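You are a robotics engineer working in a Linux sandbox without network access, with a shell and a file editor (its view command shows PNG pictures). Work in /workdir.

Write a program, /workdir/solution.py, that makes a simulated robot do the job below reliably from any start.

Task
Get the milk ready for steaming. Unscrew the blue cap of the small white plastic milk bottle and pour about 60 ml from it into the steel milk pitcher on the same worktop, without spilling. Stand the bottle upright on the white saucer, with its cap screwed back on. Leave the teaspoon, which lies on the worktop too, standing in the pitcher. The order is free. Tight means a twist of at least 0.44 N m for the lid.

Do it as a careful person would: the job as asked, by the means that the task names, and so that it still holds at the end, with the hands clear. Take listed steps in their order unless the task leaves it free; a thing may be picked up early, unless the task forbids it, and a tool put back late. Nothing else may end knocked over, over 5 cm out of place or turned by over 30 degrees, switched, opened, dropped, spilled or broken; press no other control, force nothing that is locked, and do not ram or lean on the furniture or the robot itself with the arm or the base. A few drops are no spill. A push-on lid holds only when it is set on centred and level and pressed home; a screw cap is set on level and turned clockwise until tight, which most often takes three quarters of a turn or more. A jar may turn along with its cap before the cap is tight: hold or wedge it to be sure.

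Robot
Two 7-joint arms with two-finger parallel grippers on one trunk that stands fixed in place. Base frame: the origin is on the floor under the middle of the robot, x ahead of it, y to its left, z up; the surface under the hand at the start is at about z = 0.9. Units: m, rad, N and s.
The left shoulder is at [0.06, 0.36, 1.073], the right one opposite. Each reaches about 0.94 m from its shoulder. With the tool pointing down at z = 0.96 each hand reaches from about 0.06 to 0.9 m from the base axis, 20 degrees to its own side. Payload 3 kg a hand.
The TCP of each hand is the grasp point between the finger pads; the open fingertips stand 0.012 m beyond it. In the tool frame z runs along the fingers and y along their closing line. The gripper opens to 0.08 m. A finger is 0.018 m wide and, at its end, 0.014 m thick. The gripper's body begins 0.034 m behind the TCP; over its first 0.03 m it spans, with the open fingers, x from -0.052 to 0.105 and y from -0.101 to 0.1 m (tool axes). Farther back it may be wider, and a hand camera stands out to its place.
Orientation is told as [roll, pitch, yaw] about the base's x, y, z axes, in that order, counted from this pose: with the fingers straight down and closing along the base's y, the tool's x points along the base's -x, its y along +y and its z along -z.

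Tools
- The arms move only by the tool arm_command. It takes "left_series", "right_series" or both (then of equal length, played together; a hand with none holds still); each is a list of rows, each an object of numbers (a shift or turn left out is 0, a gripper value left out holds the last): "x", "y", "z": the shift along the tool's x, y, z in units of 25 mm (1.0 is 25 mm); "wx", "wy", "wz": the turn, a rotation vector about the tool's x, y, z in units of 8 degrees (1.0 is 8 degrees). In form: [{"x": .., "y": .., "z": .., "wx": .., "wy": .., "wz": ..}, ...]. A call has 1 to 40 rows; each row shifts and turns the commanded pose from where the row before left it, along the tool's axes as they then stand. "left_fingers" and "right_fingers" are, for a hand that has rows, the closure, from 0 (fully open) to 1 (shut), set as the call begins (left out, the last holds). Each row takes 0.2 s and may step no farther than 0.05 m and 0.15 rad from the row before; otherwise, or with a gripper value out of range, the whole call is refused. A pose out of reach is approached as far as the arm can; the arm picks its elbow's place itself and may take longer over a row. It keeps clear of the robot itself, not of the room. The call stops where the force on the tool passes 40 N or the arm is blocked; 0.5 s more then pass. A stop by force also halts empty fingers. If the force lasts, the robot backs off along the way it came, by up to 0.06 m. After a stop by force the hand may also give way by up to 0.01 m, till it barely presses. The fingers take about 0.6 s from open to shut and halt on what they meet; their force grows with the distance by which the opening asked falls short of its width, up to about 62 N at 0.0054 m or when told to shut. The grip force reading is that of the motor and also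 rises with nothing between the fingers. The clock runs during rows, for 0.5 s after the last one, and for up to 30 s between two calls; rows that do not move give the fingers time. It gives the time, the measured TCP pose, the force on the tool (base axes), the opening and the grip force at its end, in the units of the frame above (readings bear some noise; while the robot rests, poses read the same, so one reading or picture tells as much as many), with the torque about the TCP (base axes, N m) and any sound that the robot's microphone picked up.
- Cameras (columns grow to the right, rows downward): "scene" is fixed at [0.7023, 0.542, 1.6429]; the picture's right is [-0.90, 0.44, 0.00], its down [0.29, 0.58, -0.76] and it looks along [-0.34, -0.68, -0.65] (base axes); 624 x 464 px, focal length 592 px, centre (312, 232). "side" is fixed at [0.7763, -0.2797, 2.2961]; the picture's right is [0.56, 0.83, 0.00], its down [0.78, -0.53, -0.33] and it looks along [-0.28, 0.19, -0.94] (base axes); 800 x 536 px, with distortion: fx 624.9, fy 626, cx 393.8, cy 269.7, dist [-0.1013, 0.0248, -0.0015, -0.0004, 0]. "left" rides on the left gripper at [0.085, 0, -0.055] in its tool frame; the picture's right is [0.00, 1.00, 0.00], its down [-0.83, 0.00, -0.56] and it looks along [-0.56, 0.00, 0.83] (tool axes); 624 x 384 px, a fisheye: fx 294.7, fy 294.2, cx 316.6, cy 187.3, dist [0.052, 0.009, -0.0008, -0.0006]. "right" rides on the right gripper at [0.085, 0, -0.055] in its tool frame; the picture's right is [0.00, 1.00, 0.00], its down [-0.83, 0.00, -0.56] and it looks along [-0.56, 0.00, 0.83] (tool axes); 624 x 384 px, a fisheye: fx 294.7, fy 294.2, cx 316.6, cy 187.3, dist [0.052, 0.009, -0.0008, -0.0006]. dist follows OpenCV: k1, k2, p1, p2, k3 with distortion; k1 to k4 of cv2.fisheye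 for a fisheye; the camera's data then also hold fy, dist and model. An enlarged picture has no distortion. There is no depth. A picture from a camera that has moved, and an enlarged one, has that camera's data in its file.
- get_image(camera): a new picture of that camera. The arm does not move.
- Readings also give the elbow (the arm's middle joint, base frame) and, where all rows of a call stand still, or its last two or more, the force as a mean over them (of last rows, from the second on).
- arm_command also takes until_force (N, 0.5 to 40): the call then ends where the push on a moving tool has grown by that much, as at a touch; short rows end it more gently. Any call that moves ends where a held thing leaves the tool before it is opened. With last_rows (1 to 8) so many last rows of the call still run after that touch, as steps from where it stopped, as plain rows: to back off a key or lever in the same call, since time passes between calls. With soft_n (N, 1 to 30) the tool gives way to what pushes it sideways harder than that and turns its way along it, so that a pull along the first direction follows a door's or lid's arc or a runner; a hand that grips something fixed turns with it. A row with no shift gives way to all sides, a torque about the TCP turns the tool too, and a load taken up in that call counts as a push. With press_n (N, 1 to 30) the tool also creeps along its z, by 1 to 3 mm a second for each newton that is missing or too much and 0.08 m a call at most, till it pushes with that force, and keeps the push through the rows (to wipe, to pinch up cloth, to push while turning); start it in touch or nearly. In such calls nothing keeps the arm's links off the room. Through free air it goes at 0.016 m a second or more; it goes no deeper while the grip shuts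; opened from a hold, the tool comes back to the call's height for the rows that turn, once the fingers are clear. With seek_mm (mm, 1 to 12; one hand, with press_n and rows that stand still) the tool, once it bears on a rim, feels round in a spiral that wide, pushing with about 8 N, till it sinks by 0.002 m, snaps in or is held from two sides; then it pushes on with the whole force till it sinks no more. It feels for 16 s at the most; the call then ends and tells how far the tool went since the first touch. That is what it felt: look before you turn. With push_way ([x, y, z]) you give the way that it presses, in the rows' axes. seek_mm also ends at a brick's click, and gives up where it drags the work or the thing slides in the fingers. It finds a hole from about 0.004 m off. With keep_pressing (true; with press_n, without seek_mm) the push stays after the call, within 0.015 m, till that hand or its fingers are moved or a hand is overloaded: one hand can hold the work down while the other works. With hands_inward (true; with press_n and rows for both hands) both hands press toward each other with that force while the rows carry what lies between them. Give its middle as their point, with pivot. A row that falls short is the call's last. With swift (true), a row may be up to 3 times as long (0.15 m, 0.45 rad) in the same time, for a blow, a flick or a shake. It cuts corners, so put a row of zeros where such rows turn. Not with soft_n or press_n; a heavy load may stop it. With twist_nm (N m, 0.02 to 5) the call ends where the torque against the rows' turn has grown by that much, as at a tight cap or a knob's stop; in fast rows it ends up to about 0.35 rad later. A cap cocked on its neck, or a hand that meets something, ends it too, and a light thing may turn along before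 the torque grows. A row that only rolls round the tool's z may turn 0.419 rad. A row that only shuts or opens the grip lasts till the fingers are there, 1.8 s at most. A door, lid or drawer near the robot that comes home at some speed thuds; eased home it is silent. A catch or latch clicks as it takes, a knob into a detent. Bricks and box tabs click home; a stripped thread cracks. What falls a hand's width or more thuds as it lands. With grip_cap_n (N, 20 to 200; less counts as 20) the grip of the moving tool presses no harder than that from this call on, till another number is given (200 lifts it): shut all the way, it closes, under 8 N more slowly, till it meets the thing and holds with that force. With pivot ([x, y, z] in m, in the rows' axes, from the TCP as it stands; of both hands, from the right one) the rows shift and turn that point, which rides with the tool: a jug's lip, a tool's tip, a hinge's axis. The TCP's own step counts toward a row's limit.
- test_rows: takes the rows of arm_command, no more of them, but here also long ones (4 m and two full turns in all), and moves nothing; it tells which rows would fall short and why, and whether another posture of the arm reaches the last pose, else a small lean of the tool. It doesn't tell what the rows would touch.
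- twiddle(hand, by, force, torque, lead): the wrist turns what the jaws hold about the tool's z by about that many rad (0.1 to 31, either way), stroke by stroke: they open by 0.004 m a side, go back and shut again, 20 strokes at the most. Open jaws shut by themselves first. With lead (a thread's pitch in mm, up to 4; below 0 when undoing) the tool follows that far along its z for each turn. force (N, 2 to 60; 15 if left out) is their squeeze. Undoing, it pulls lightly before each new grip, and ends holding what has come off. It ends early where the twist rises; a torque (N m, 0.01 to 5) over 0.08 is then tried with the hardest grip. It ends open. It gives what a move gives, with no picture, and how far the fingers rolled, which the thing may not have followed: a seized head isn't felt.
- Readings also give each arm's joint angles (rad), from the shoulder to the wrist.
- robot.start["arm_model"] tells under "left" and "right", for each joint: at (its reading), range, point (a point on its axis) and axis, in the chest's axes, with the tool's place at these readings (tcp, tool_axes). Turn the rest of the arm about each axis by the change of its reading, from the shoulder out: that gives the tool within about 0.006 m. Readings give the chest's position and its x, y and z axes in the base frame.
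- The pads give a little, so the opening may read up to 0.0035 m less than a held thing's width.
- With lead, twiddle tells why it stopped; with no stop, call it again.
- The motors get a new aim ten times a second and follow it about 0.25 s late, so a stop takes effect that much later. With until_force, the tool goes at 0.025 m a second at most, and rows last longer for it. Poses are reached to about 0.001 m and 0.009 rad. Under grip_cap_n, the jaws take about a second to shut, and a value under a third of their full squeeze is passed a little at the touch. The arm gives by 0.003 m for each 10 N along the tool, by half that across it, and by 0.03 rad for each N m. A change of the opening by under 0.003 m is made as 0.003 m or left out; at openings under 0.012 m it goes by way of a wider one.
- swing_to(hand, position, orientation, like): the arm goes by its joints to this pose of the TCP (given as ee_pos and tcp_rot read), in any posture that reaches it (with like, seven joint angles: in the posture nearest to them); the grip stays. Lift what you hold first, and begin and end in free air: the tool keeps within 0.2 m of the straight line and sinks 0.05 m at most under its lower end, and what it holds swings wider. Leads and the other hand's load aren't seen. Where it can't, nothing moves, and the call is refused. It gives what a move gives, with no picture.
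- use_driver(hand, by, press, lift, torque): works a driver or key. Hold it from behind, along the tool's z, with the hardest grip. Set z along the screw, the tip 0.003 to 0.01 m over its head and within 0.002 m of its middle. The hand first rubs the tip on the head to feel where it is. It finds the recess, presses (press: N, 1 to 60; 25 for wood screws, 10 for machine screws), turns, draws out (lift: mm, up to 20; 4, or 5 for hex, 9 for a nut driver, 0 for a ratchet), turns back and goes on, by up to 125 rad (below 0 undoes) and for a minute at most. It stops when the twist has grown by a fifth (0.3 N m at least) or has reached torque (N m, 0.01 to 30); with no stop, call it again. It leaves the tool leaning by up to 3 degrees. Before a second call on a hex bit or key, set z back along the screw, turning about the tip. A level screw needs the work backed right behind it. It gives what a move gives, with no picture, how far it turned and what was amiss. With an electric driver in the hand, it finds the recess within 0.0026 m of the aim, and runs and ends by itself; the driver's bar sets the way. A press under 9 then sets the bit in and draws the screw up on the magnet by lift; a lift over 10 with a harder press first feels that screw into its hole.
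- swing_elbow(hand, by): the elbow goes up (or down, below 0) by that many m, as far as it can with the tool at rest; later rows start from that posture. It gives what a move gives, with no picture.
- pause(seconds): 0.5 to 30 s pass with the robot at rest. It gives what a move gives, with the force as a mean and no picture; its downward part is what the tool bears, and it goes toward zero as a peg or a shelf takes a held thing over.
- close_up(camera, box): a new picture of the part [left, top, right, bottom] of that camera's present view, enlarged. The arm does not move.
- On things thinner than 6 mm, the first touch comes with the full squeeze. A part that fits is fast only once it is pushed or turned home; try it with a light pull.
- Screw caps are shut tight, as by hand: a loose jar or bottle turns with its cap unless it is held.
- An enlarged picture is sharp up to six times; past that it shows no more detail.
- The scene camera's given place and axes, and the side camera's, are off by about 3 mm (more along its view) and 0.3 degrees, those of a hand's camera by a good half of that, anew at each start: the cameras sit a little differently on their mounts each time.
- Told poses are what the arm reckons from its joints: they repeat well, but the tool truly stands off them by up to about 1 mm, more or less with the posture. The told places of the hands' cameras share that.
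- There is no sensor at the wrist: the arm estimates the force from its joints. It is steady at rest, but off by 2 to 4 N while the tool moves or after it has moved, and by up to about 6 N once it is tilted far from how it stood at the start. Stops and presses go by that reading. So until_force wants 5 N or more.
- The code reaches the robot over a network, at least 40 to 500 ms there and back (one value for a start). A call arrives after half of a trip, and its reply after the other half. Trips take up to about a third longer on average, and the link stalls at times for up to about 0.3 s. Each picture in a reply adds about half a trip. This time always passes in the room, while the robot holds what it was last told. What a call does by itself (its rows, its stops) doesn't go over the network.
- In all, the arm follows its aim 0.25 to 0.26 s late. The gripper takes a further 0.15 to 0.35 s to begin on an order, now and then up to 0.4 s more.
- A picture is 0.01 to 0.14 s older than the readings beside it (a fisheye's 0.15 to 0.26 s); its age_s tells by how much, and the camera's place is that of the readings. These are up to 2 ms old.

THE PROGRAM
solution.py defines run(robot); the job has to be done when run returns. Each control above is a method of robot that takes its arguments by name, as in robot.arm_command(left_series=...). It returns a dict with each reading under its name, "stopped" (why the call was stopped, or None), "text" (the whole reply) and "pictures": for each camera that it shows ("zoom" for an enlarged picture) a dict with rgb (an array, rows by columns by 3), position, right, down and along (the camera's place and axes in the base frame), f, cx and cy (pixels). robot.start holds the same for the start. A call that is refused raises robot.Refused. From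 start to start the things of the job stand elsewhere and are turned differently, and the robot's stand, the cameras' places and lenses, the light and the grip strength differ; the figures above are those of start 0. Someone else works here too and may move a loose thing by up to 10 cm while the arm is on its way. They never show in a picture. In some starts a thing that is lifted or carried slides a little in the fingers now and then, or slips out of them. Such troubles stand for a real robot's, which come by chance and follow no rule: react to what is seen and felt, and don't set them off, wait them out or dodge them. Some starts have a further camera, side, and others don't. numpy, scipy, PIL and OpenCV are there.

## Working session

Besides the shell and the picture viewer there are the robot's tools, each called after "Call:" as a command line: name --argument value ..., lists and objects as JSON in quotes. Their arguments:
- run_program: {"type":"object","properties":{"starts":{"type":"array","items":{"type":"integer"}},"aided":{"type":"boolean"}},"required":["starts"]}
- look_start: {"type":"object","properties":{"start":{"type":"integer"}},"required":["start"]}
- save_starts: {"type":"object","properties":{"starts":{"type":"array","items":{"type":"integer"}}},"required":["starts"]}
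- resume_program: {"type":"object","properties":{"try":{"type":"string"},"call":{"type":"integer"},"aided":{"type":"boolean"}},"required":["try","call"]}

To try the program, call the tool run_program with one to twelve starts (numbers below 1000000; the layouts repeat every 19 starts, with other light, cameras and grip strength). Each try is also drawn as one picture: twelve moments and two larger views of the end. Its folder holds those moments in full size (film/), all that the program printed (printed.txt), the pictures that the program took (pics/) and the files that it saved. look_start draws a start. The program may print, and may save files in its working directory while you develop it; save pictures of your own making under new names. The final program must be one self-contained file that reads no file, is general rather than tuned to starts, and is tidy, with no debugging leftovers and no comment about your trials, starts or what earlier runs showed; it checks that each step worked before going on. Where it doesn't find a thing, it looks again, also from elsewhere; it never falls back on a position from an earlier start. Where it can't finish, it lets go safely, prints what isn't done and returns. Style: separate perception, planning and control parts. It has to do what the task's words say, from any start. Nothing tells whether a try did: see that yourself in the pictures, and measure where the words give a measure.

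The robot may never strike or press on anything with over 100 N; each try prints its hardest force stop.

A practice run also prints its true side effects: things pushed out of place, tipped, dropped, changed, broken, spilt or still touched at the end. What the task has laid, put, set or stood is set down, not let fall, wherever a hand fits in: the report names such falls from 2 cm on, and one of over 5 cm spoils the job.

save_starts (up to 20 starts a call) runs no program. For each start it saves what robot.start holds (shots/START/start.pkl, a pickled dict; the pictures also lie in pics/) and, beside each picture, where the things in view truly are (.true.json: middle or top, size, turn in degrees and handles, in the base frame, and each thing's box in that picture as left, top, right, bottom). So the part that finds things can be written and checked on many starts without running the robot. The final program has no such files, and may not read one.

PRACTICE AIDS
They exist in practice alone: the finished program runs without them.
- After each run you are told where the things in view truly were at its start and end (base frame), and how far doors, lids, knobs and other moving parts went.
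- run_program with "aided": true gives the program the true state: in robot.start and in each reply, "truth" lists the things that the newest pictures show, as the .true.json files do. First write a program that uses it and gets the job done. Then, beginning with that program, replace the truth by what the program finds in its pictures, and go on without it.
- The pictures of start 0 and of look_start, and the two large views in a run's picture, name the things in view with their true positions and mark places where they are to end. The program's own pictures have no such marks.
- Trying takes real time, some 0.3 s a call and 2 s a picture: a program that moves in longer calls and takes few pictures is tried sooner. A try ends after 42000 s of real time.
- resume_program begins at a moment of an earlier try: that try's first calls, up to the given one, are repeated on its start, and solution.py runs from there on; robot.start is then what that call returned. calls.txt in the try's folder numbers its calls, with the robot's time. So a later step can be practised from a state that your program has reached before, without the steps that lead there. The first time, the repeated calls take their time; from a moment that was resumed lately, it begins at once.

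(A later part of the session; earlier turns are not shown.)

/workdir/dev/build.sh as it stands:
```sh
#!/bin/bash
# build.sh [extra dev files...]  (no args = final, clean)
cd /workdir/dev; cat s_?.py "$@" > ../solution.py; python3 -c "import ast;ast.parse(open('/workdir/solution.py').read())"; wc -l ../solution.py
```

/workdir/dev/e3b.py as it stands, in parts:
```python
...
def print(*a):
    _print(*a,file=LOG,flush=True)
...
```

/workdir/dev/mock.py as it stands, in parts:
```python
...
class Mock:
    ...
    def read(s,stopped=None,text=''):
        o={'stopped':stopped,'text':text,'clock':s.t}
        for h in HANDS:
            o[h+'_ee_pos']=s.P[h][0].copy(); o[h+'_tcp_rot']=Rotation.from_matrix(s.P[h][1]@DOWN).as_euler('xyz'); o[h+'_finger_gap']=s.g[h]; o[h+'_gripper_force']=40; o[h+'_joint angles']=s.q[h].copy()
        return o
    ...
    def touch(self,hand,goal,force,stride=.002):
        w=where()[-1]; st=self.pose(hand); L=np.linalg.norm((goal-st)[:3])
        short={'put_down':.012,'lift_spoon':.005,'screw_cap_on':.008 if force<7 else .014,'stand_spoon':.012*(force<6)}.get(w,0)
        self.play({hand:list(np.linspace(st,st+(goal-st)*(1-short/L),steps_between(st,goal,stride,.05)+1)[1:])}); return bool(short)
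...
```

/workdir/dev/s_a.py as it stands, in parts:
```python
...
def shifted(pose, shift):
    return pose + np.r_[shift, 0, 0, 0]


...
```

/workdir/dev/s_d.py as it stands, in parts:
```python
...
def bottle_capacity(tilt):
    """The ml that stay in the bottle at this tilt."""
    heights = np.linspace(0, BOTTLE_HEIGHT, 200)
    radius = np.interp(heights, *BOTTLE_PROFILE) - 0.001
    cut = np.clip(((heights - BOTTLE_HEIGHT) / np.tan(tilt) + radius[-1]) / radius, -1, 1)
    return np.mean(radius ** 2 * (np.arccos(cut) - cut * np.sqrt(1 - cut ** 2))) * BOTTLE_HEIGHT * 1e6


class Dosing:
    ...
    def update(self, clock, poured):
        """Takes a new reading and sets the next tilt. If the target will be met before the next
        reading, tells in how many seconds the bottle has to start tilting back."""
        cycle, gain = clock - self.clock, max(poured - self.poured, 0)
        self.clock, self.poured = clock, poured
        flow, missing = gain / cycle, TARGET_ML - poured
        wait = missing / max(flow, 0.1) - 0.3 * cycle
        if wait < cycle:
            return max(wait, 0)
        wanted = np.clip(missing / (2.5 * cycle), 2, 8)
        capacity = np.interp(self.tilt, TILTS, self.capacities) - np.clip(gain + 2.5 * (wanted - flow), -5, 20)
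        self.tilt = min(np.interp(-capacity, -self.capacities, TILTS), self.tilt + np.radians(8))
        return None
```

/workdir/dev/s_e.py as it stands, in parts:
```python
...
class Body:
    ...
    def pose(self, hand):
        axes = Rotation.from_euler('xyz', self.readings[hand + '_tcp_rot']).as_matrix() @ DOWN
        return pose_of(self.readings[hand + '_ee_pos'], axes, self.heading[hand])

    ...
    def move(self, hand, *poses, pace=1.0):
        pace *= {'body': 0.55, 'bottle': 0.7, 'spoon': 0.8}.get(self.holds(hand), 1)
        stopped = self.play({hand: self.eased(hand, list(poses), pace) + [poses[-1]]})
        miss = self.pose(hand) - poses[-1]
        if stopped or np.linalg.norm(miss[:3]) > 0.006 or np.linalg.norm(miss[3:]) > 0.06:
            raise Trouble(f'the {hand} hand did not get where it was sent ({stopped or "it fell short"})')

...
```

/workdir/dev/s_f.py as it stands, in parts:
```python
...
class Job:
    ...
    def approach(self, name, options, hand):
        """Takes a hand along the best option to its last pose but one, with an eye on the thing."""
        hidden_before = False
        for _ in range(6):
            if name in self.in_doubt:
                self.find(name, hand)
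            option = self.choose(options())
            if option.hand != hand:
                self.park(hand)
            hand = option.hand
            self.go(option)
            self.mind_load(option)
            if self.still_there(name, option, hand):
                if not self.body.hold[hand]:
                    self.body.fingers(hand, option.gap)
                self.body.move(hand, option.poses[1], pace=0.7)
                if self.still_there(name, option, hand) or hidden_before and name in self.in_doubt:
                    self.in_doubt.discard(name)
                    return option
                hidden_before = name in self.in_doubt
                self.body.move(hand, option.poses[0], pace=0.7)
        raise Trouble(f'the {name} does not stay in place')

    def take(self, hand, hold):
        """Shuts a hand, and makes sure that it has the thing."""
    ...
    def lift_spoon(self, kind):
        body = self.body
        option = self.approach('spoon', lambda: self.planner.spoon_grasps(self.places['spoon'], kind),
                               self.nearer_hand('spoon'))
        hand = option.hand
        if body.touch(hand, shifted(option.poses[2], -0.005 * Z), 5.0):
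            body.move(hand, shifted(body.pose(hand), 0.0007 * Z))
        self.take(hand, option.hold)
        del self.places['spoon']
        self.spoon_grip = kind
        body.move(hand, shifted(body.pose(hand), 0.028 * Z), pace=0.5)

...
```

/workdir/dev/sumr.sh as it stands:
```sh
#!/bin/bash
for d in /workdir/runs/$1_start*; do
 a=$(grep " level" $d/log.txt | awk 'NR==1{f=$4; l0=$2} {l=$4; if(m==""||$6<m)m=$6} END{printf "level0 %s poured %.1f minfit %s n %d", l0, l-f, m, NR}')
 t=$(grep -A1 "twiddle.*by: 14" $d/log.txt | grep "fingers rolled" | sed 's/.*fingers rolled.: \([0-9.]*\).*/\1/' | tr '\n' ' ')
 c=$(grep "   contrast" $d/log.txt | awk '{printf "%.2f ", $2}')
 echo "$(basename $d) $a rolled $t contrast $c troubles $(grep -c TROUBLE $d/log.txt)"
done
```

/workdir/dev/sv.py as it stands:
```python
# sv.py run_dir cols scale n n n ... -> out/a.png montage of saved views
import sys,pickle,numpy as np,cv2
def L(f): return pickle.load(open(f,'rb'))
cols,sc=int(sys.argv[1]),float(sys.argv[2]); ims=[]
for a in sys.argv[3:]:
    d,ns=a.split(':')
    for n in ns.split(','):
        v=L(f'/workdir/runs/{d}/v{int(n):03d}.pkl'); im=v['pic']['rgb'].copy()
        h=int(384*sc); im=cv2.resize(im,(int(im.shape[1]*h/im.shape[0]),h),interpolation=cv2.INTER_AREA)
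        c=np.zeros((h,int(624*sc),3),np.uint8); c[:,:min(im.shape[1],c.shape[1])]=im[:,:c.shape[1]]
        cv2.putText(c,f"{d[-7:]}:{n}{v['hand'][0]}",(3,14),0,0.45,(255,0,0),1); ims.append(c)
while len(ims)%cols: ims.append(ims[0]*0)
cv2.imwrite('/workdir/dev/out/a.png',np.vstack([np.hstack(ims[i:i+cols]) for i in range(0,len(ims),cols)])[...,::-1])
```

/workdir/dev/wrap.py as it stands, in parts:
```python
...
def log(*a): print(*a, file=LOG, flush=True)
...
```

View /workdir/runs/020_start102/film.png

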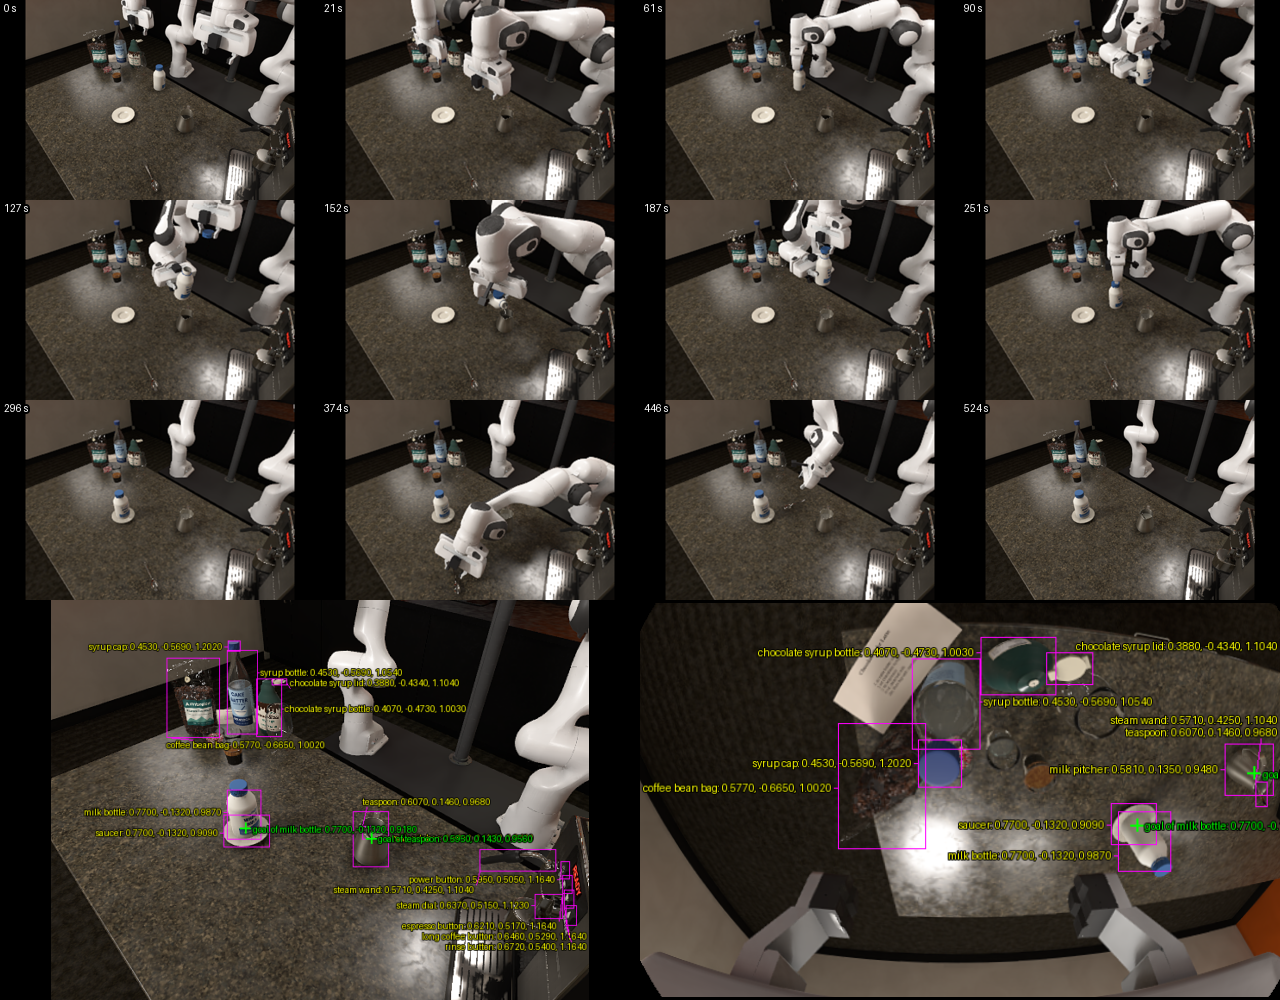

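```bash
cd /workdir/dev && sed -n 280,330p ../runs/020_start102/log.txt | cut -c1-220; grep -h "lift_spoon/take.*fingers: 1.0" ../runs/0{17,18,19,20}*/log.txt | sed 's/.*F\[/F[/' | awk '{print $4,$5}' | sort | tr '\n' ';'; python3 sv.py 3 0.7 020_start102:192,193,205,208,209,180
```

```text
219 t=402.5 approach/go arm_command {left: 28} | l [0.9069, 0.1756, 1.0598] [-0.195, -0.517, 0.352] F[-1.5, -4.5, -1.0] g0.0498 0.0 el[0.35, 0.29, 1.22] 
220 t=402.5 still_there/spot get_image {camera: left} 
221 t=402.5 still_there/spot close_up {camera: left, box: [200, 0, 477, 184]} 
   refine spoon [0.9377 0.174  0.9    1.012 ] 0.44
222 t=404.4 lift_spoon/approach arm_command {left: 5, left_fingers: 0.41, grip_cap_n: 200} | l [0.9069, 0.1757, 1.0598] [-0.193, -0.517, 0.352] F[-1.7, -4.5, -1.0] g0.0469 0.1 el[0.35, 0.29, 1.22] 
223 t=406.6 lift_spoon/approach arm_command {left: 8} | l [0.9356, 0.1733, 0.9468] [-0.188, -0.522, 0.367] F[0.1, -5.9, 0.2] g0.0469 0.0 el[0.38, 0.29, 1.12] 
224 t=406.6 still_there/spot get_image {camera: left} 
225 t=406.6 still_there/spot close_up {camera: left, box: [77, 0, 590, 384]} 
   refine spoon [0.9341 0.1716 0.9    1.0088] 0.51
226 t=410.7 fetch_spoon/lift_spoon arm_command {until_force: 5.0, left: 16} | l [0.9337, 0.1708, 0.9202] [-0.187, -0.521, 0.358] F[-0.6, -4.4, 2.9] g0.0469 0.0 el[0.37, 0.29, 1.11] 
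227 t=413.4 lift_spoon/take arm_command {left: 9, left_fingers: 1.0, grip_cap_n: 60} | l [0.9336, 0.1704, 0.9164] [-0.195, -0.52, 0.361] F[-2.1, -4.8, -0.3] g0.0017 64.5 el[0.38, 0.28, 1.11] 
228 t=415.0 fetch_spoon/lift_spoon arm_command {left: 5} | l [0.9334, 0.1701, 0.9446] [-0.195, -0.52, 0.361] F[-2.1, -3.8, -0.1] g0.0017 65.4 el[0.37, 0.28, 1.12] 
   choose ('left', array([ 0.5791, -0.0761,  0.9219, -0.7021, -0.1745, -0.5236]), 1.2, 3) 2.7 s
   choose ('left', array([ 0.5791, -0.0761,  0.9569, -0.7021, -0.1745, -0.5236]), 4.19, 3) 2.7 s
231 t=421.9 put_aside/go arm_command {left: 24} | l [0.5794, -0.0767, 0.958] [-0.192, -0.518, -0.649] F[-1.6, -4.7, -1.1] g0.0017 64.8 el[0.25, 0.29, 1.33] 
232 t=423.2 put_aside/put_down arm_command {left: 4} | l [0.5794, -0.0768, 0.9296] [-0.192, -0.518, -0.649] F[-0.8, -4.0, -0.7] g0.0017 65.1 el[0.26, 0.29, 1.32] 
233 t=426.0 put_aside/put_down arm_command {until_force: 7.0, left: 10} | l [0.5798, -0.0759, 0.9172] [-0.192, -0.518, -0.649] F[-1.5, -3.5, -2.0] g0.0017 64.9 el[0.27, 0.28, 1.31] | STOP stopped in row 10 (left hand): t
    {'stopped in row 10 (left hand)': "the force on the tool changed by as much as was asked; the commanded pose now lies on the row's line, as far along as the tool got"} [[0.25, -0.13, 0.0]]
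234 t=427.9 put_aside/put_down arm_command {left: 5, left_fingers: 0.754, grip_cap_n: 200} | l [0.5792, -0.0768, 0.9185] [-0.192, -0.529, -0.649] F[-2.6, -6.7, 1.7] g0.0195 0.0 el[0.27, 0.28, 1.31] 
235 t=429.3 put_aside/put_down arm_command {left: 4} | l [0.5798, -0.0755, 0.9521] [-0.192, -0.527, -0.648] F[-2.4, -4.2, -0.7] g0.0198 0.0 el[0.25, 0.29, 1.33] 
236 t=436.9 park/travel arm_command {left: 35} | l [0.3841, 0.4809, 1.4] [0.0, 0.002, -0.009] F[-2.8, -1.0, -0.9] g0.0198 0.0 el[-0.0, 0.32, 1.39] 
   choose ('right', array([ 0.5559, -0.0597,  0.916 ,  2.4395,  0.    ,  0.6109]), 0.4, 3) 0.7 s
   choose ('right', array([ 0.5559, -0.0597,  0.916 ,  2.4395,  0.    ,  0.6109]), 0.4, 3) 0.7 s
239 t=446.0 approach/go arm_command {right: 40} | r [0.5563, -0.06, 1.0562] [-0.002, 0.607, 2.435] F[0.7, -1.0, -0.6] g0.0703 0.1 el[0.15, -0.3, 1.38] 
240 t=446.0 still_there/spot get_image {camera: right} 
241 t=446.0 still_there/spot close_up {camera: right, box: [201, 85, 426, 310]} 
   refine spoon [ 0.5852 -0.0816  0.9     2.5523] 0.13
242 t=446.0 still_there/spot close_up {camera: right, box: [198, 85, 423, 310]} 
   refine spoon [ 0.5823 -0.0806  0.9    -0.1913] 0.5
   choose ('right', array([ 0.5514, -0.0746,  0.916 ,  2.9503,  0.    ,  0.6109]), 0.32, 3) 0.5 s
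244 t=451.5 approach/go arm_command {right: 18} | r [0.5508, -0.0747, 1.0552] [0.005, 0.608, 2.955] F[0.8, -0.6, -1.6] g0.0703 0.0 el[0.11, -0.32, 1.39] 
245 t=451.5 still_there/spot get_image {camera: right} 
246 t=451.5 still_there/spot close_up {camera: right, box: [200, 84, 425, 309]} 
   refine spoon [ 0.5831 -0.0812  0.9    -0.1881] 0.51
247 t=454.0 lift_spoon/approach arm_command {right: 5, right_fingers: 0.725, grip_cap_n: 200} | r [0.5508, -0.0746, 1.0555] [0.005, 0.608, 2.955] F[0.7, -0.6, -1.7] g0.0215 0.1 el[0.11, -0.32, 1.39] 
248 t=456.2 lift_spoon/approach arm_command {right: 8} | r [0.553, -0.0753, 0.9408] [-0.004, 0.613, 2.955] F[1.9, 0.4, -1.2] g0.0215 0.0 el[0.18, -0.3, 1.37] 
249 t=456.2 still_there/spot get_image {camera: right} 
250 t=456.2 still_there/spot close_up {camera: right, box: [105, 0, 522, 384]} 
   refine spoon [ 0.5817 -0.0816  0.9    -0.1881] 0.38
251 t=460.1 fetch_spoon/lift_spoon arm_command {until_force: 5.0, right: 15} | r [0.5504, -0.0767, 0.9155] [-0.004, 0.613, 2.955] F[2.0, -0.3, -0.8] g0.0215 0.1 el[0.2, -0.3, 1.36] | STOP stopped in row 15 (right hand): 
    {'stopped in row 15 (right hand)': "the force on the tool changed by as much as was asked; the commanded pose now lies on the row's line, as far along as the tool got"} [[0.28, 0.21, 0.07]]
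252 t=461.3 fetch_spoon/lift_spoon arm_command {right: 3} | r [0.5503, -0.0768, 0.9164] [-0.004, 0.613, 2.955] F[2.3, -0.6, -1.3] g0.0215 0.0 el[0.19, -0.3, 1.36] 
253 t=464.0 lift_spoon/take arm_command {right: 9, right_fingers: 1.0, grip_cap_n: 60} | r [0.5507, -0.0757, 0.9164] [0.003, 0.609, 2.951] F[2.0, 0.1, -1.1] g0.0059 65.0 el[0.19, -0.3, 1.36] 
254 t=465.6 fetch_spoon/lift_spoon arm_command {right: 5} | r [0.5502, -0.0758, 0.9446] [0.002, 0.609, 2.95] F[1.9, 0.1, -1.9] g0.0059 65.6 el[0.18, -0.3, 1.37] 
   choose ('right', array([ 0.588 ,  0.143 ,  1.0061,  0.0544, -0.    , -0.8029]), 0.21, 3) 0.6 s
   choose ('right', array([ 0.6076,  0.144 ,  1.1296,  0.0544, -0.    , -0.8029]), 10.55, 4) 1.2 s
257 t=474.9 stand_spoon/go arm_command {right: 40} | r [0.5692, -0.0001, 1.1295] [-0.003, -0.794, 1.969] F[1.7, 3.3, -0.6] g0.0059 65.3 el[0.2, -0.33, 1.37] 
258 t=480.6 stand_spoon/go arm_command {right: 25} | r [0.6067, 0.1441, 1.1295] [0.003, -0.803, 0.049] F[1.4, -0.6, -1.9] g0.0059 65.1 el[0.17, -0.22, 1.34] 
   choose ('left', array([ 0.6651,  0.2767,  1.2558, -2.04  ,  0.    , -0.2793]), 5.68, 1) 0.5 s
260 t=487.1 watch_pitcher/go arm_command {left: 29} | l [0.6645, 0.2771, 1.256] [0.002, -0.281, -2.042] F[-1.5, -2.1, -2.3] g0.0198 0.0 el[0.23, 0.36, 1.35] 
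261 t=487.1 still_there/spot get_image {camera: left} 
g0.0 36.3;g0.0 49.4;g0.0015 62.3;g0.0017 64.5;g0.0035 62.4;g0.004 59.0;g0.0043 59.0;g0.0047 63.8;g0.0048 64.6;g0.005 0.1;g0.0051 50.5;g0.0051 66.3;g0.0058 58.7;g0.0058 65.6;g0.0059 50.2;g0.0059 65.0;g0.006 54.0;g0.0065 49.5;g0.0065 51.1;g0.0065 54.1;g0.0065 55.7;g0.0065 58.1;g0.0065 64.0;g0.0065 64.0;g0.0065 65.0;g0.0066 53.7;g0.0066 56.0;g0.0066 56.0;g0.0066 61.7;g0.0066 65.6;g0.0067 49.6;g0.0067 51.4;g0.0067 56.4;g0.0067 59.2;g0.0067 60.0;g0.0067 62.3;g0.0067 62.9;g0.0072 58.9;g0.0078 54.0;
```

View /workdir/dev/out/a.png

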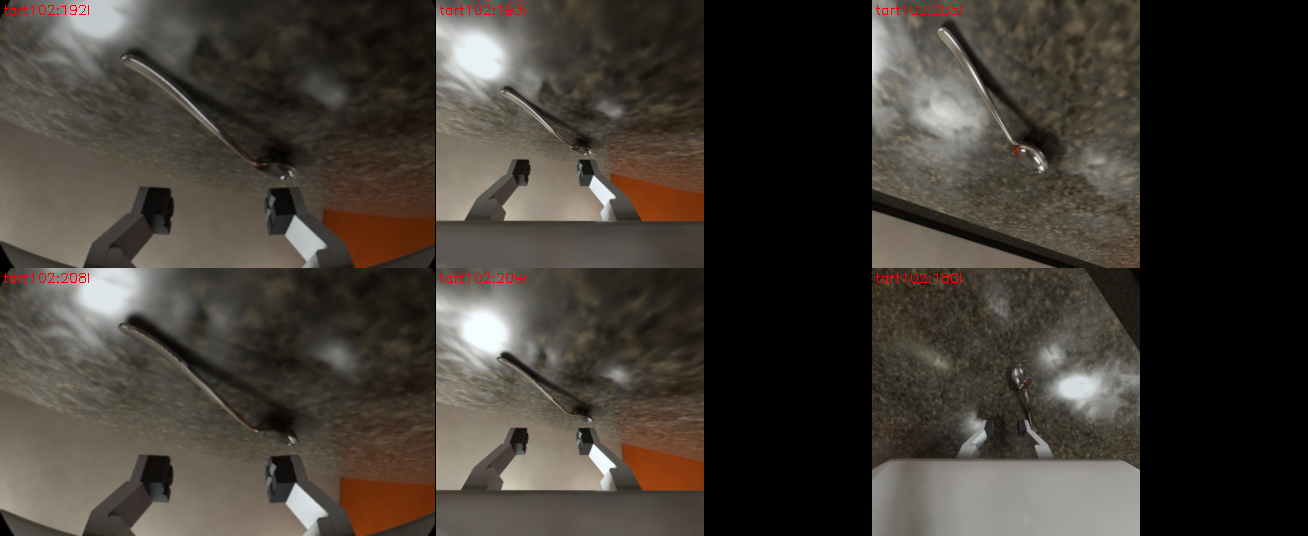

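```bash
cd /workdir/dev && ./sumr.sh 017 | cut -c1-70; for s in 106 111 100; do grep " level" ../runs/020_start$s/log.txt | awk '{printf "%s/%s@%s ", $4, $8, $10} END{print ""}'; done; grep -n -B4 -A22 "TROUBLE" ../runs/020_start106/log.txt | cut -c1-200
```

```text
017_start38 level0 49.1 poured 62.6 minfit 0.68 n 17 rolled 4.346  con
017_start39 level0 48.3 poured 56.7 minfit 0.55 n 18 rolled 4.782  con
017_start40 level0 48.7 poured 64.0 minfit 0.53 n 15 rolled 4.346  con
017_start41 level0 48.2 poured 59.5 minfit 0.53 n 16 rolled 4.346  con
017_start46 level0 48.4 poured 55.9 minfit 0.43 n 10 rolled 4.328  con
017_start49 level0 48.6 poured 56.9 minfit 0.65 n 14 rolled 4.346  con
017_start52 level0 48.8 poured 59.0 minfit 0.46 n 19 rolled 4.328  con
017_start54 level0 48.6 poured 58.8 minfit 0.58 n 11 rolled 4.346  con
017_start56 level0 48.0 poured 59.1 minfit 0.72 n 16 rolled 4.765  con
017_start57 level0 49.0 poured 59.4 minfit 0.59 n 12 rolled 4.52  cont
017_start58 level0 48.2 poured 58.0 minfit 0.57 n 11 rolled 4.346  con
017_start66 level0 48.2 poured 57.2 minfit 0.67 n 13 rolled 4.887  con
247.3/20.0@147.6 247.3/37.9@150.6 247.8/46.2@151.9 246.9/53.8@153.2 247.3/59.7@154.5 247.3/63.3@155.8 245.6/66.4@157.1 248.6/69.1@158.4 256.8/70.4@159.8 267.0/71.8@161.1 270.7/72.6@162.4 290.8/74.3@163.7 302.4/57.8@166.6 
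244.3/19.6@133.1 243.0/38.3@135.6 243.0/45.8@136.8 246.0/54.0@137.9 253.4/58.4@139.1 265.3/61.5@140.3 273.2/62.4@141.4 279.7/64.6@142.6 288.0/66.1@143.7 297.0/66.9@144.8 300.8/51.0@147.6 
247.8/20.2@141.3 247.8/37.9@144.1 246.9/46.1@145.4 247.3/53.8@146.6 247.8/59.7@147.8 247.3/63.2@149.1 246.9/66.4@150.3 246.9/68.5@151.6 247.3/71.3@152.8 253.0/72.1@154.0 256.8/73.4@155.3 265.3/75.0@156.5 278.5/75.7@157.8 287.7/75.9@159.0 295.9/76.8@160.2 303.1/76.6@161.5 308.7/61.0@164.1 
173-137 t=287.6 bring_bottle/lift arm_command {until_force: 8.0, right: 16} | r [0.5404, -0.1626, 1.0525] [-0.002, -0.002, 0.398] F[-0.4, 0.3, 0.0] g0.0699 0.1 el[0.12, -0.33, 1.39] 
174-138 t=291.4 lift/take arm_command {right: 9, right_fingers: 1.0, grip_cap_n: 45} | r [0.5404, -0.1628, 1.0525] [0.0, -0.002, 0.398] F[-0.3, 0.2, 0.1] g0.0408 39.2 el[0.12, -0.33, 1.39] 
175-139 t=292.9 bring_bottle/lift arm_command {right: 5} | r [0.54, -0.1625, 1.0813] [-0.002, -0.002, 0.398] F[-0.3, 0.1, 0.0] g0.0351 0.2 el[0.11, -0.33, 1.39] | STOP stopped in row 5 (right hand): t
176-    {'stopped in row 5 (right hand)': 'the held thing left the tool; the commanded pose is now the measured one'} [[0.03, 0.11, -0.03]]
177:   TROUBLE the right hand did not get where it was sent (stopped in row 5 (right hand): the held thing left the tool; the commanded pose is now the measured one)
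178-140 t=295.0 attempt/recover pause {seconds: 1.5} 
179-141 t=296.9 attempt/recover arm_command {right: 6} | r [0.5395, -0.1624, 1.1711] [-0.002, -0.002, 0.398] F[0.2, -1.0, 0.4] g0.0 13.6 el[0.09, -0.33, 1.4] 
180-   choose ('right', array([ 0.5394, -0.1629,  1.2   ,  0.3899,  0.    , -0.    ]), 0.0, 1) 0.2 s
181-143 t=298.3 find/go arm_command {right: 3} | r [0.5393, -0.1635, 1.2007] [-0.002, -0.001, 0.389] F[-1.8, 0.6, -0.4] g0.0 13.7 el[0.09, -0.33, 1.4] 
182-144 t=298.3 find/spot get_image {camera: right} 
183-145 t=298.3 find/spot close_up {camera: right, box: [247, 62, 382, 197]} 
184-   refine bottle [ 0.5402 -0.1611  0.9     0.    ] 0.85
185-   choose ('right', array([ 0.5402, -0.1611,  1.0535,  0.3926,  0.    ,  0.    ]), 0.0, 3) 0.3 s
186-147 t=300.5 approach/go arm_command {right: 4} | r [0.54, -0.1608, 1.1426] [-0.002, -0.001, 0.389] F[-1.6, 0.9, -0.4] g0.0 13.1 el[0.09, -0.33, 1.4] 
187-148 t=300.5 still_there/spot get_image {camera: right} 
188-149 t=300.5 still_there/spot close_up {camera: right, box: [223, 81, 401, 259]} 
189-   refine bottle [ 0.5404 -0.1611  0.9     0.    ] 0.83
190-150 t=303.3 lift/approach arm_command {right: 5, right_fingers: 0.125, grip_cap_n: 200} | r [0.5401, -0.1608, 1.1429] [-0.002, -0.001, 0.389] F[-1.4, 1.0, -0.4] g0.0702 0.0 el[0.09, -0.33, 1.4] 
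191-151 t=304.9 lift/approach arm_command {right: 5} | r [0.5407, -0.1606, 1.0839] [0.002, 0.005, 0.398] F[-1.5, -0.5, -1.5] g0.0702 0.1 el[0.11, -0.33, 1.39] 
192-152 t=304.9 still_there/spot get_image {camera: right} 
193-153 t=304.9 still_there/spot close_up {camera: right, box: [188, 122, 435, 369]} 
194-   refine bottle [ 0.5405 -0.1613  0.9     0.    ] 0.56
195-154 t=309.4 bring_bottle/lift arm_command {until_force: 8.0, right: 16} | r [0.5406, -0.1608, 1.0529] [-0.002, 0.0, 0.389] F[-0.7, -0.4, -0.3] g0.0702 0.1 el[0.12, -0.33, 1.39] 
196-155 t=313.0 lift/take arm_command {right: 9, right_fingers: 1.0, grip_cap_n: 45} | r [0.5407, -0.161, 1.0529] [0.0, 0.0, 0.389] F[-0.5, -0.8, -0.4] g0.0408 39.4 el[0.12, -0.33, 1.39] 
197-156 t=314.6 bring_bottle/lift arm_command {right: 5} | r [0.5402, -0.1604, 1.0813] [0.0, 0.0, 0.389] F[-0.5, 0.9, -3.6] g0.0408 39.6 el[0.11, -0.33, 1.39] 
198-157 t=314.6 lift/measure get_image {camera: right} 
199-158 t=314.6 lift/measure close_up {camera: right, box: [197, 182, 423, 384]} 
```

```bash
cd /workdir/dev && cat > /tmp/cc.py <<'E'
import sys,glob,re,numpy as np
sys.path.insert(0,'/workdir/dev')
src=''.join(open(f'/workdir/dev/s_{k}.py').read() for k in 'abcd'); exec(src)
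print([(t,round(bottle_capacity(np.radians(t)))) for t in range(40,90,5)])
for d in sorted(glob.glob('/workdir/runs/0[12][07]_start*')):
    try: L=[l.split() for l in open(d+'/log.txt') if l.startswith('   level')]
    except: continue
    if len(L)<5 or len(L[0])<10: continue
    ml=np.array([float(l[3]) for l in L]); ml-=ml[0]; t=np.array([float(l[7]) for l in L])
    c=np.array([bottle_capacity(np.radians(x)) for x in t])
    k=(ml>8)&(np.arange(len(ml))<len(ml)-1)
    print(d[-12:], 'ml+capacity along the pour', np.round(ml[k]+c[k]).astype(int))
E
python3 /tmp/cc.py
```

```text
[(40, 476), (45, 469), (50, 459), (55, 445), (60, 425), (65, 398), (70, 358), (75, 296), (80, 226), (85, 157)]
/017_start38 ml+capacity along the pour [290 284 282 283]
/017_start39 ml+capacity along the pour [286 289 283 292 294]
/017_start40 ml+capacity along the pour [377 368 373 493 381 388]
/017_start41 ml+capacity along the pour [326 317 317 318 322]
/017_start46 ml+capacity along the pour [439 442 437 430 438]
/017_start49 ml+capacity along the pour [340 344 332 339]
/017_start52 ml+capacity along the pour [305 306 316 325 319 325]
/017_start54 ml+capacity along the pour [402 404 405 406]
/017_start56 ml+capacity along the pour [326 319 328 320 330]
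/017_start57 ml+capacity along the pour [449 440 439 442 439 438 439]
/017_start58 ml+capacity along the pour [427 426 421 426 425]
/017_start66 ml+capacity along the pour [376 374 377 378]
020_start100 ml+capacity along the pour [326 314 317 324 319 329]
020_start101 ml+capacity along the pour [416 421 407 408 409 502 420]
020_start102 ml+capacity along the pour [314 311 314 316 310 311]
020_start103 ml+capacity along the pour [424 422 424 428 429]
020_start104 ml+capacity along the pour [343 333 337 342]
020_start105 ml+capacity along the pour [421 422 423 422 415 423]
020_start106 ml+capacity along the pour [363 357 351 349]
020_start107 ml+capacity along the pour [376 378 372 366 378]
020_start108 ml+capacity along the pour [419 416 419 417 414 423]
020_start109 ml+capacity along the pour [421 415 411 412 504 422 423]
020_start110 ml+capacity along the pour [298 305 302 300 303 308]
020_start111 ml+capacity along the pour [441 439 443 436 435 438]
```

```bash
cd /workdir/dev && mkdir -p bak5 && cp s_*.py wrap.py bak5/ && python3 - <<'E'
import re
p='s_d.py'; s=open(p).read()
s=s.replace("wait = missing / max(flow, 0.1) - 0.3 * cycle","wait = missing / max(flow, 0.1) - 0.15 * cycle"); open(p,'w').write(s)
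p='s_f.py'; s=open(p).read()
old="""        hand = option.hand
        if body.touch(hand, shifted(option.poses[2], -0.005 * Z), 5.0):
            body.move(hand, shifted(body.pose(hand), 0.0007 * Z))
"""
new="""        hand, grasp = option.hand, option.poses[2]
        for force in 5.0, 8.0:
            if body.pose(hand)[2] > grasp[2] + 0.002:
                body.touch(hand, shifted(grasp, -0.005 * Z), force)
        if body.pose(hand)[2] > grasp[2] - 0.004:
            body.move(hand, shifted(body.pose(hand), 0.0007 * Z))
"""
assert old in s; s=s.replace(old,new); open(p,'w').write(s)
E
grep -h -A2 "lift_spoon arm_command {until_force" ../runs/0{17,20}*/log.txt | grep -E "until_force" | sed 's/.*| [lr] \[/[/' | awk '{print $3, ($0 ~ /STOP/)}' | sort | tr '\n' ' '; ./build.sh wrap.py; python3 names.py | head -3; python3 mock.py '[3]' | tail -3
```

```text
0.9117] 1 0.9119] 1 0.9142] 1 0.9147] 1 0.9147] 1 0.9149] 1 0.9149] 1 0.9149] 1 0.9151] 1 0.9151] 1 0.9151] 1 0.9152] 1 0.9152] 1 0.9152] 1 0.9152] 1 0.9152] 1 0.9152] 1 0.9153] 1 0.9153] 1 0.9154] 1 0.9154] 1 0.9155] 1 0.9155] 1 0.9155] 1 0.9155] 1 0.9158] 1 0.9159] 1 0.915] 1 0.915] 1 0.9161] 1 0.9199] 1 0.9201] 1 0.9202] 0 0.9204] 1 0.9361] 1 1889 ../solution.py
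undefined set()
unused ['resumed', '__getattr__'] []
self? {'__dict__'}
3 t=366 {'bottle': [0.5, 0.27], 'cap': [0.0, 0.78], 'spoon': [0.11, 0.48]}
     {}
```

```bash
cd /workdir/dev && python3 - <<'E'
p='s_f.py'; s=open(p).read()
old=s[s.index("        for force in 5.0, 8.0:"):s.index("        self.take(hand, option.hold)")]
new="""        touched = body.touch(hand, shifted(grasp, -0.005 * Z), 5.0)
        if body.pose(hand)[2] > grasp[2] + 0.003:
            touched = body.touch(hand, shifted(grasp, -0.005 * Z), 6.0)
        if touched:
            body.move(hand, shifted(body.pose(hand), 0.0007 * Z))
"""
s=s.replace(old,new); open(p,'w').write(s)
E
./build.sh wrap.py; python3 names.py | head -3; python3 mock.py '[3]' | tail -3
```

```text
1889 ../solution.py
undefined set()
unused ['resumed', '__getattr__'] []
self? {'__dict__'}
3 t=366 {'bottle': [0.5, 0.27], 'cap': [0.0, 0.78], 'spoon': [0.11, 0.48]}
     {}
```

Call:
run_program --starts '[112,113,114,115,116,117,118,2001,2002,2003,2004,2005]'

```text
start 112: the program ran to its end; ended at 430 s after 201 calls; force stops 0; side effects: none; picture: runs/021_start112/film.png
truly, at the start (base frame, m): milk bottle middle [0.518, -0.085, 0.976], turned -7.0 degrees; milk pitcher middle [0.649, 0.201, 0.948], turned -103.0 degrees; saucer middle [0.675, -0.167, 0.909], turned 140.0 degrees; teaspoon middle [0.563, 0.143, 0.907], turned 93.0 degrees; steam wand middle [0.521, 0.425, 1.104], turned to 42.0 degrees (shut 0.0, open 65.0); power button middle [0.545, 0.505, 1.164], slid to -0.0 (shut 0.0, open 0.002); espresso button middle [0.571, 0.517, 1.164], slid to -0.0 (shut 0.0, open 0.002); long coffee button middle [0.596, 0.529, 1.164], slid to -0.0 (shut 0.0, open 0.002); steam dial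 middle [0.587, 0.515, 1.123], turned to 0.0 degrees (shut 0.0, open -60.0); rinse button middle [0.621, 0.541, 1.164], slid to -0.0 (shut 0.0, open 0.002); lid middle [0.518, -0.085, 1.048], turned -7.0 degrees; chocolate syrup lid middle [0.338, -0.434, 1.104], turned to 163.0 degrees (shut 0.0, open 165.0); stemmed glass middle [0.405, -0.365, 0.981], turned 90.0 degrees; shot glass middle [0.561, -0.409, 0.934], turned 20.0 degrees; hopper lid middle [0.51, 0.706, 1.222], turned 25.0 degrees; drip grid middle [0.606, 0.473, 0.932], turned 25.0 degrees
truly, at the end (base frame, m): milk bottle middle [0.675, -0.167, 0.987], turned -72.0 degrees; milk pitcher middle [0.65, 0.202, 0.948], turned -104.0 degrees; saucer middle [0.675, -0.167, 0.909], turned 140.0 degrees; teaspoon middle [0.653, 0.182, 0.966], turned 136.0 degrees; syrup cap middle [0.403, -0.569, 1.202], turned 130.0 degrees; chocolate syrup lid middle [0.338, -0.434, 1.104], turned to 163.0 degrees (shut 0.0, open 165.0); steam wand middle [0.521, 0.425, 1.104], turned to 42.0 degrees (shut 0.0, open 65.0); syrup bottle middle [0.403, -0.569, 1.054], turned 130.0 degrees; chocolate syrup bottle middle [0.357, -0.473, 1.003], turned 116.0 degrees; coffee bean bag middle [0.527, -0.665, 1.002]; coffee machine middle [0.528, 0.643, 1.063], turned 25.0 degrees; stemmed glass middle [0.405, -0.365, 0.981], turned 90.0 degrees; water tank middle [0.464, 0.605, 1.0], turned 25.0 degrees
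truly, parts that move: steam wand turns from 0 (shut) to 65 (open) degrees: 42 at the start, 42 to 42 on the way, 42 at the end; power button slides from 0 (shut) to 2 (open) mm: -0 at the start, -0 to -0 on the way, -0 at the end; espresso button slides from 0 (shut) to 2 (open) mm: -0 at the start, -0 to -0 on the way, -0 at the end; long coffee button slides from 0 (shut) to 2 (open) mm: -0 at the start, -0 to -0 on the way, -0 at the end; steam dial turns from 0 (shut) to -60 (open) degrees: 0 at the start, 0 to 0 on the way, 0 at the end; rinse button slides from 0 (shut) to 2 (open) mm: -0 at the start, -0 to -0 on the way, -0 at the end; chocolate syrup lid turns from 0 (shut) to 165 (open) degrees: 163 at the start, 163 to 163 on the way, 163 at the end; top island drawer slides from 0 (shut) to 420 (open) mm: 0 at the start, 0 to 0 on the way, 0 at the end

start 113: the program ran to its end; ended at 632 s after 289 calls; force stops 0; side effects: none; picture: runs/021_start113/film.png
truly, at the start (base frame, m): milk bottle middle [0.504, -0.16, 0.976], turned 158.0 degrees; milk pitcher middle [0.389, 0.07, 0.948], turned -78.0 degrees; saucer middle [0.677, -0.321, 0.909], turned 20.0 degrees; teaspoon middle [0.53, 0.197, 0.907], turned 35.0 degrees; steam wand middle [0.521, 0.375, 1.104], turned to 42.0 degrees (shut 0.0, open 65.0); lid middle [0.504, -0.16, 1.048], turned 158.0 degrees; power button middle [0.545, 0.455, 1.164], slid to -0.0 (shut 0.0, open 0.002); espresso button middle [0.571, 0.467, 1.164], slid to -0.0 (shut 0.0, open 0.002); long coffee button middle [0.596, 0.479, 1.164], slid to -0.0 (shut 0.0, open 0.002); steam dial middle [0.587, 0.465, 1.123], turned to 0.0 degrees (shut 0.0, open -60.0); chocolate syrup lid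 middle [0.338, -0.484, 1.104], turned to 163.0 degrees (shut 0.0, open 165.0); rinse button middle [0.622, 0.49, 1.164], slid to -0.0 (shut 0.0, open 0.002); stemmed glass middle [0.405, -0.415, 0.981], turned 90.0 degrees; syrup cap middle [0.403, -0.619, 1.202], turned 130.0 degrees; shot glass middle [0.561, -0.459, 0.934], turned 20.0 degrees; drip grid middle [0.606, 0.423, 0.932], turned 25.0 degrees
truly, at the end (base frame, m): milk bottle middle [0.677, -0.321, 0.987], turned 84.0 degrees; milk pitcher middle [0.389, 0.07, 0.948], turned -78.0 degrees; saucer middle [0.677, -0.321, 0.909], turned 20.0 degrees; teaspoon middle [0.391, 0.044, 0.968], turned 70.0 degrees; syrup cap middle [0.403, -0.619, 1.202], turned 130.0 degrees; chocolate syrup lid middle [0.338, -0.484, 1.104], turned to 163.0 degrees (shut 0.0, open 165.0); power button middle [0.545, 0.455, 1.164], slid to -0.0 (shut 0.0, open 0.002); espresso button middle [0.571, 0.467, 1.164], slid to -0.0 (shut 0.0, open 0.002); steam wand middle [0.521, 0.375, 1.104], turned to 42.0 degrees (shut 0.0, open 65.0); steam dial middle [0.587, 0.465, 1.123], turned to 0.0 degrees (shut 0.0, open -60.0); syrup bottle middle [0.403, -0.619, 1.054], turned 130.0 degrees; coffee machine middle [0.528, 0.593, 1.063], turned 25.0 degrees; chocolate syrup bottle middle [0.357, -0.523, 1.003], turned 116.0 degrees; stemmed glass middle [0.405, -0.415, 0.981], turned 90.0 degrees; coffee bean bag middle [0.527, -0.715, 1.002]; water tank middle [0.464, 0.555, 1.0], turned 25.0 degrees
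truly, parts that move: steam wand turns from 0 (shut) to 65 (open) degrees: 42 at the start, 42 to 42 on the way, 42 at the end; power button slides from 0 (shut) to 2 (open) mm: -0 at the start, -0 to -0 on the way, -0 at the end; espresso button slides from 0 (shut) to 2 (open) mm: -0 at the start, -0 to -0 on the way, -0 at the end; long coffee button slides from 0 (shut) to 2 (open) mm: -0 at the start, -0 to -0 on the way, -0 at the end; steam dial turns from 0 (shut) to -60 (open) degrees: 0 at the start, 0 to 0 on the way, 0 at the end; chocolate syrup lid turns from 0 (shut) to 165 (open) degrees: 163 at the start, 163 to 163 on the way, 163 at the end; rinse button slides from 0 (shut) to 2 (open) mm: -0 at the start, -0 to -0 on the way, -0 at the end
Trouble: the right hand did not get where it was sent (stopped in row 8 (right hand): the held thing left the tool; the commanded pose is now the measured one)
Trouble: no clear way was found
Trouble: the left hand did not get where it was sent (stopped in row 13 (left hand): the held thing left the tool; the commanded pose is now the measured one)

start 114: the program ran to its end; ended at 376 s after 199 calls; force stops 0; side effects: none; picture: runs/021_start114/film.png
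truly, at the start (base frame, m): milk bottle middle [0.46, -0.156, 0.976], turned -157.0 degrees; milk pitcher middle [0.346, -0.008, 0.948], turned -156.0 degrees; saucer middle [0.659, -0.163, 0.909], turned 23.0 degrees; teaspoon middle [0.736, -0.018, 0.907], turned -20.0 degrees; steam wand middle [0.471, 0.325, 1.104], turned to 42.0 degrees (shut 0.0, open 65.0); power button middle [0.495, 0.405, 1.164], slid to -0.0 (shut 0.0, open 0.002); espresso button middle [0.521, 0.417, 1.164], slid to -0.0 (shut 0.0, open 0.002); lid middle [0.46, -0.156, 1.048], turned -157.0 degrees; long coffee button middle [0.546, 0.429, 1.164], slid to -0.0 (shut 0.0, open 0.002); steam dial middle [0.537, 0.415, 1.123], turned to 0.0 degrees (shut 0.0, open -60.0); chocolate syrup lid middle [0.288, -0.534, 1.104], turned to 163.0 degrees (shut 0.0, open 165.0); rinse button middle [0.571, 0.441, 1.164], slid to -0.0 (shut 0.0, open 0.002); syrup cap middle [0.353, -0.669, 1.202], turned 130.0 degrees; stemmed glass middle [0.355, -0.465, 0.981], turned 90.0 degrees; shot glass middle [0.511, -0.509, 0.934], turned 20.0 degrees; chocolate syrup bottle middle [0.307, -0.573, 1.003], turned 116.0 degrees
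truly, at the end (base frame, m): milk bottle middle [0.659, -0.162, 0.987], turned 142.0 degrees; milk pitcher middle [0.346, -0.008, 0.948], turned -156.0 degrees; saucer middle [0.659, -0.163, 0.909], turned 23.0 degrees; teaspoon middle [0.327, -0.005, 0.967], turned -66.0 degrees; syrup cap middle [0.353, -0.669, 1.202], turned 130.0 degrees; hopper lid middle [0.46, 0.606, 1.222], turned 25.0 degrees; power button middle [0.495, 0.405, 1.164], slid to -0.0 (shut 0.0, open 0.002); espresso button middle [0.521, 0.417, 1.164], slid to -0.0 (shut 0.0, open 0.002); long coffee button middle [0.546, 0.429, 1.164], slid to -0.0 (shut 0.0, open 0.002); chocolate syrup lid middle [0.288, -0.534, 1.104], turned to 163.0 degrees (shut 0.0, open 165.0); rinse button middle [0.571, 0.441, 1.164], slid to -0.0 (shut 0.0, open 0.002); steam dial middle [0.537, 0.415, 1.123], turned to 0.0 degrees (shut 0.0, open -60.0); coffee machine middle [0.478, 0.543, 1.063], turned 25.0 degrees; syrup bottle middle [0.353, -0.669, 1.054], turned 130.0 degrees; chocolate syrup bottle middle [0.307, -0.573, 1.003], turned 116.0 degrees; stemmed glass middle [0.355, -0.465, 0.981], turned 90.0 degrees
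truly, parts that move: steam wand turns from 0 (shut) to 65 (open) degrees: 42 at the start, 42 to 42 on the way, 42 at the end; power button slides from 0 (shut) to 2 (open) mm: -0 at the start, -0 to -0 on the way, -0 at the end; espresso button slides from 0 (shut) to 2 (open) mm: -0 at the start, -0 to -0 on the way, -0 at the end; long coffee button slides from 0 (shut) to 2 (open) mm: -0 at the start, -0 to -0 on the way, -0 at the end; steam dial turns from 0 (shut) to -60 (open) degrees: 0 at the start, 0 to 0 on the way, 0 at the end; chocolate syrup lid turns from 0 (shut) to 165 (open) degrees: 163 at the start, 163 to 163 on the way, 163 at the end; rinse button slides from 0 (shut) to 2 (open) mm: -0 at the start, -0 to -0 on the way, -0 at the end

start 115: the program ran to its end; ended at 458 s after 250 calls; force stops 0; side effects: none; picture: runs/021_start115/film.png
truly, at the start (base frame, m): milk bottle middle [0.479, -0.151, 0.976], turned -143.0 degrees; milk pitcher middle [0.376, 0.01, 0.948], turned 15.0 degrees; saucer middle [0.683, -0.219, 0.909], turned 91.0 degrees; teaspoon middle [0.548, 0.069, 0.907], turned 97.0 degrees; lid middle [0.479, -0.151, 1.048], turned -144.0 degrees; chocolate syrup lid middle [0.338, -0.484, 1.104], turned to 163.0 degrees (shut 0.0, open 165.0); stemmed glass middle [0.405, -0.415, 0.981], turned 90.0 degrees; syrup cap middle [0.403, -0.619, 1.202], turned 130.0 degrees; steam wand middle [0.521, 0.375, 1.104], turned to 42.0 degrees (shut 0.0, open 65.0); chocolate syrup bottle middle [0.357, -0.523, 1.003], turned 116.0 degrees; power button middle [0.545, 0.455, 1.164], slid to -0.0 (shut 0.0, open 0.002); shot glass middle [0.561, -0.459, 0.934], turned 20.0 degrees; espresso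 button middle [0.571, 0.467, 1.164], slid to -0.0 (shut 0.0, open 0.002); syrup bottle middle [0.403, -0.619, 1.054], turned 130.0 degrees; shot glass middle [0.513, -0.53, 0.934], turned 130.0 degrees; long coffee button middle [0.596, 0.479, 1.164], slid to -0.0 (shut 0.0, open 0.002)
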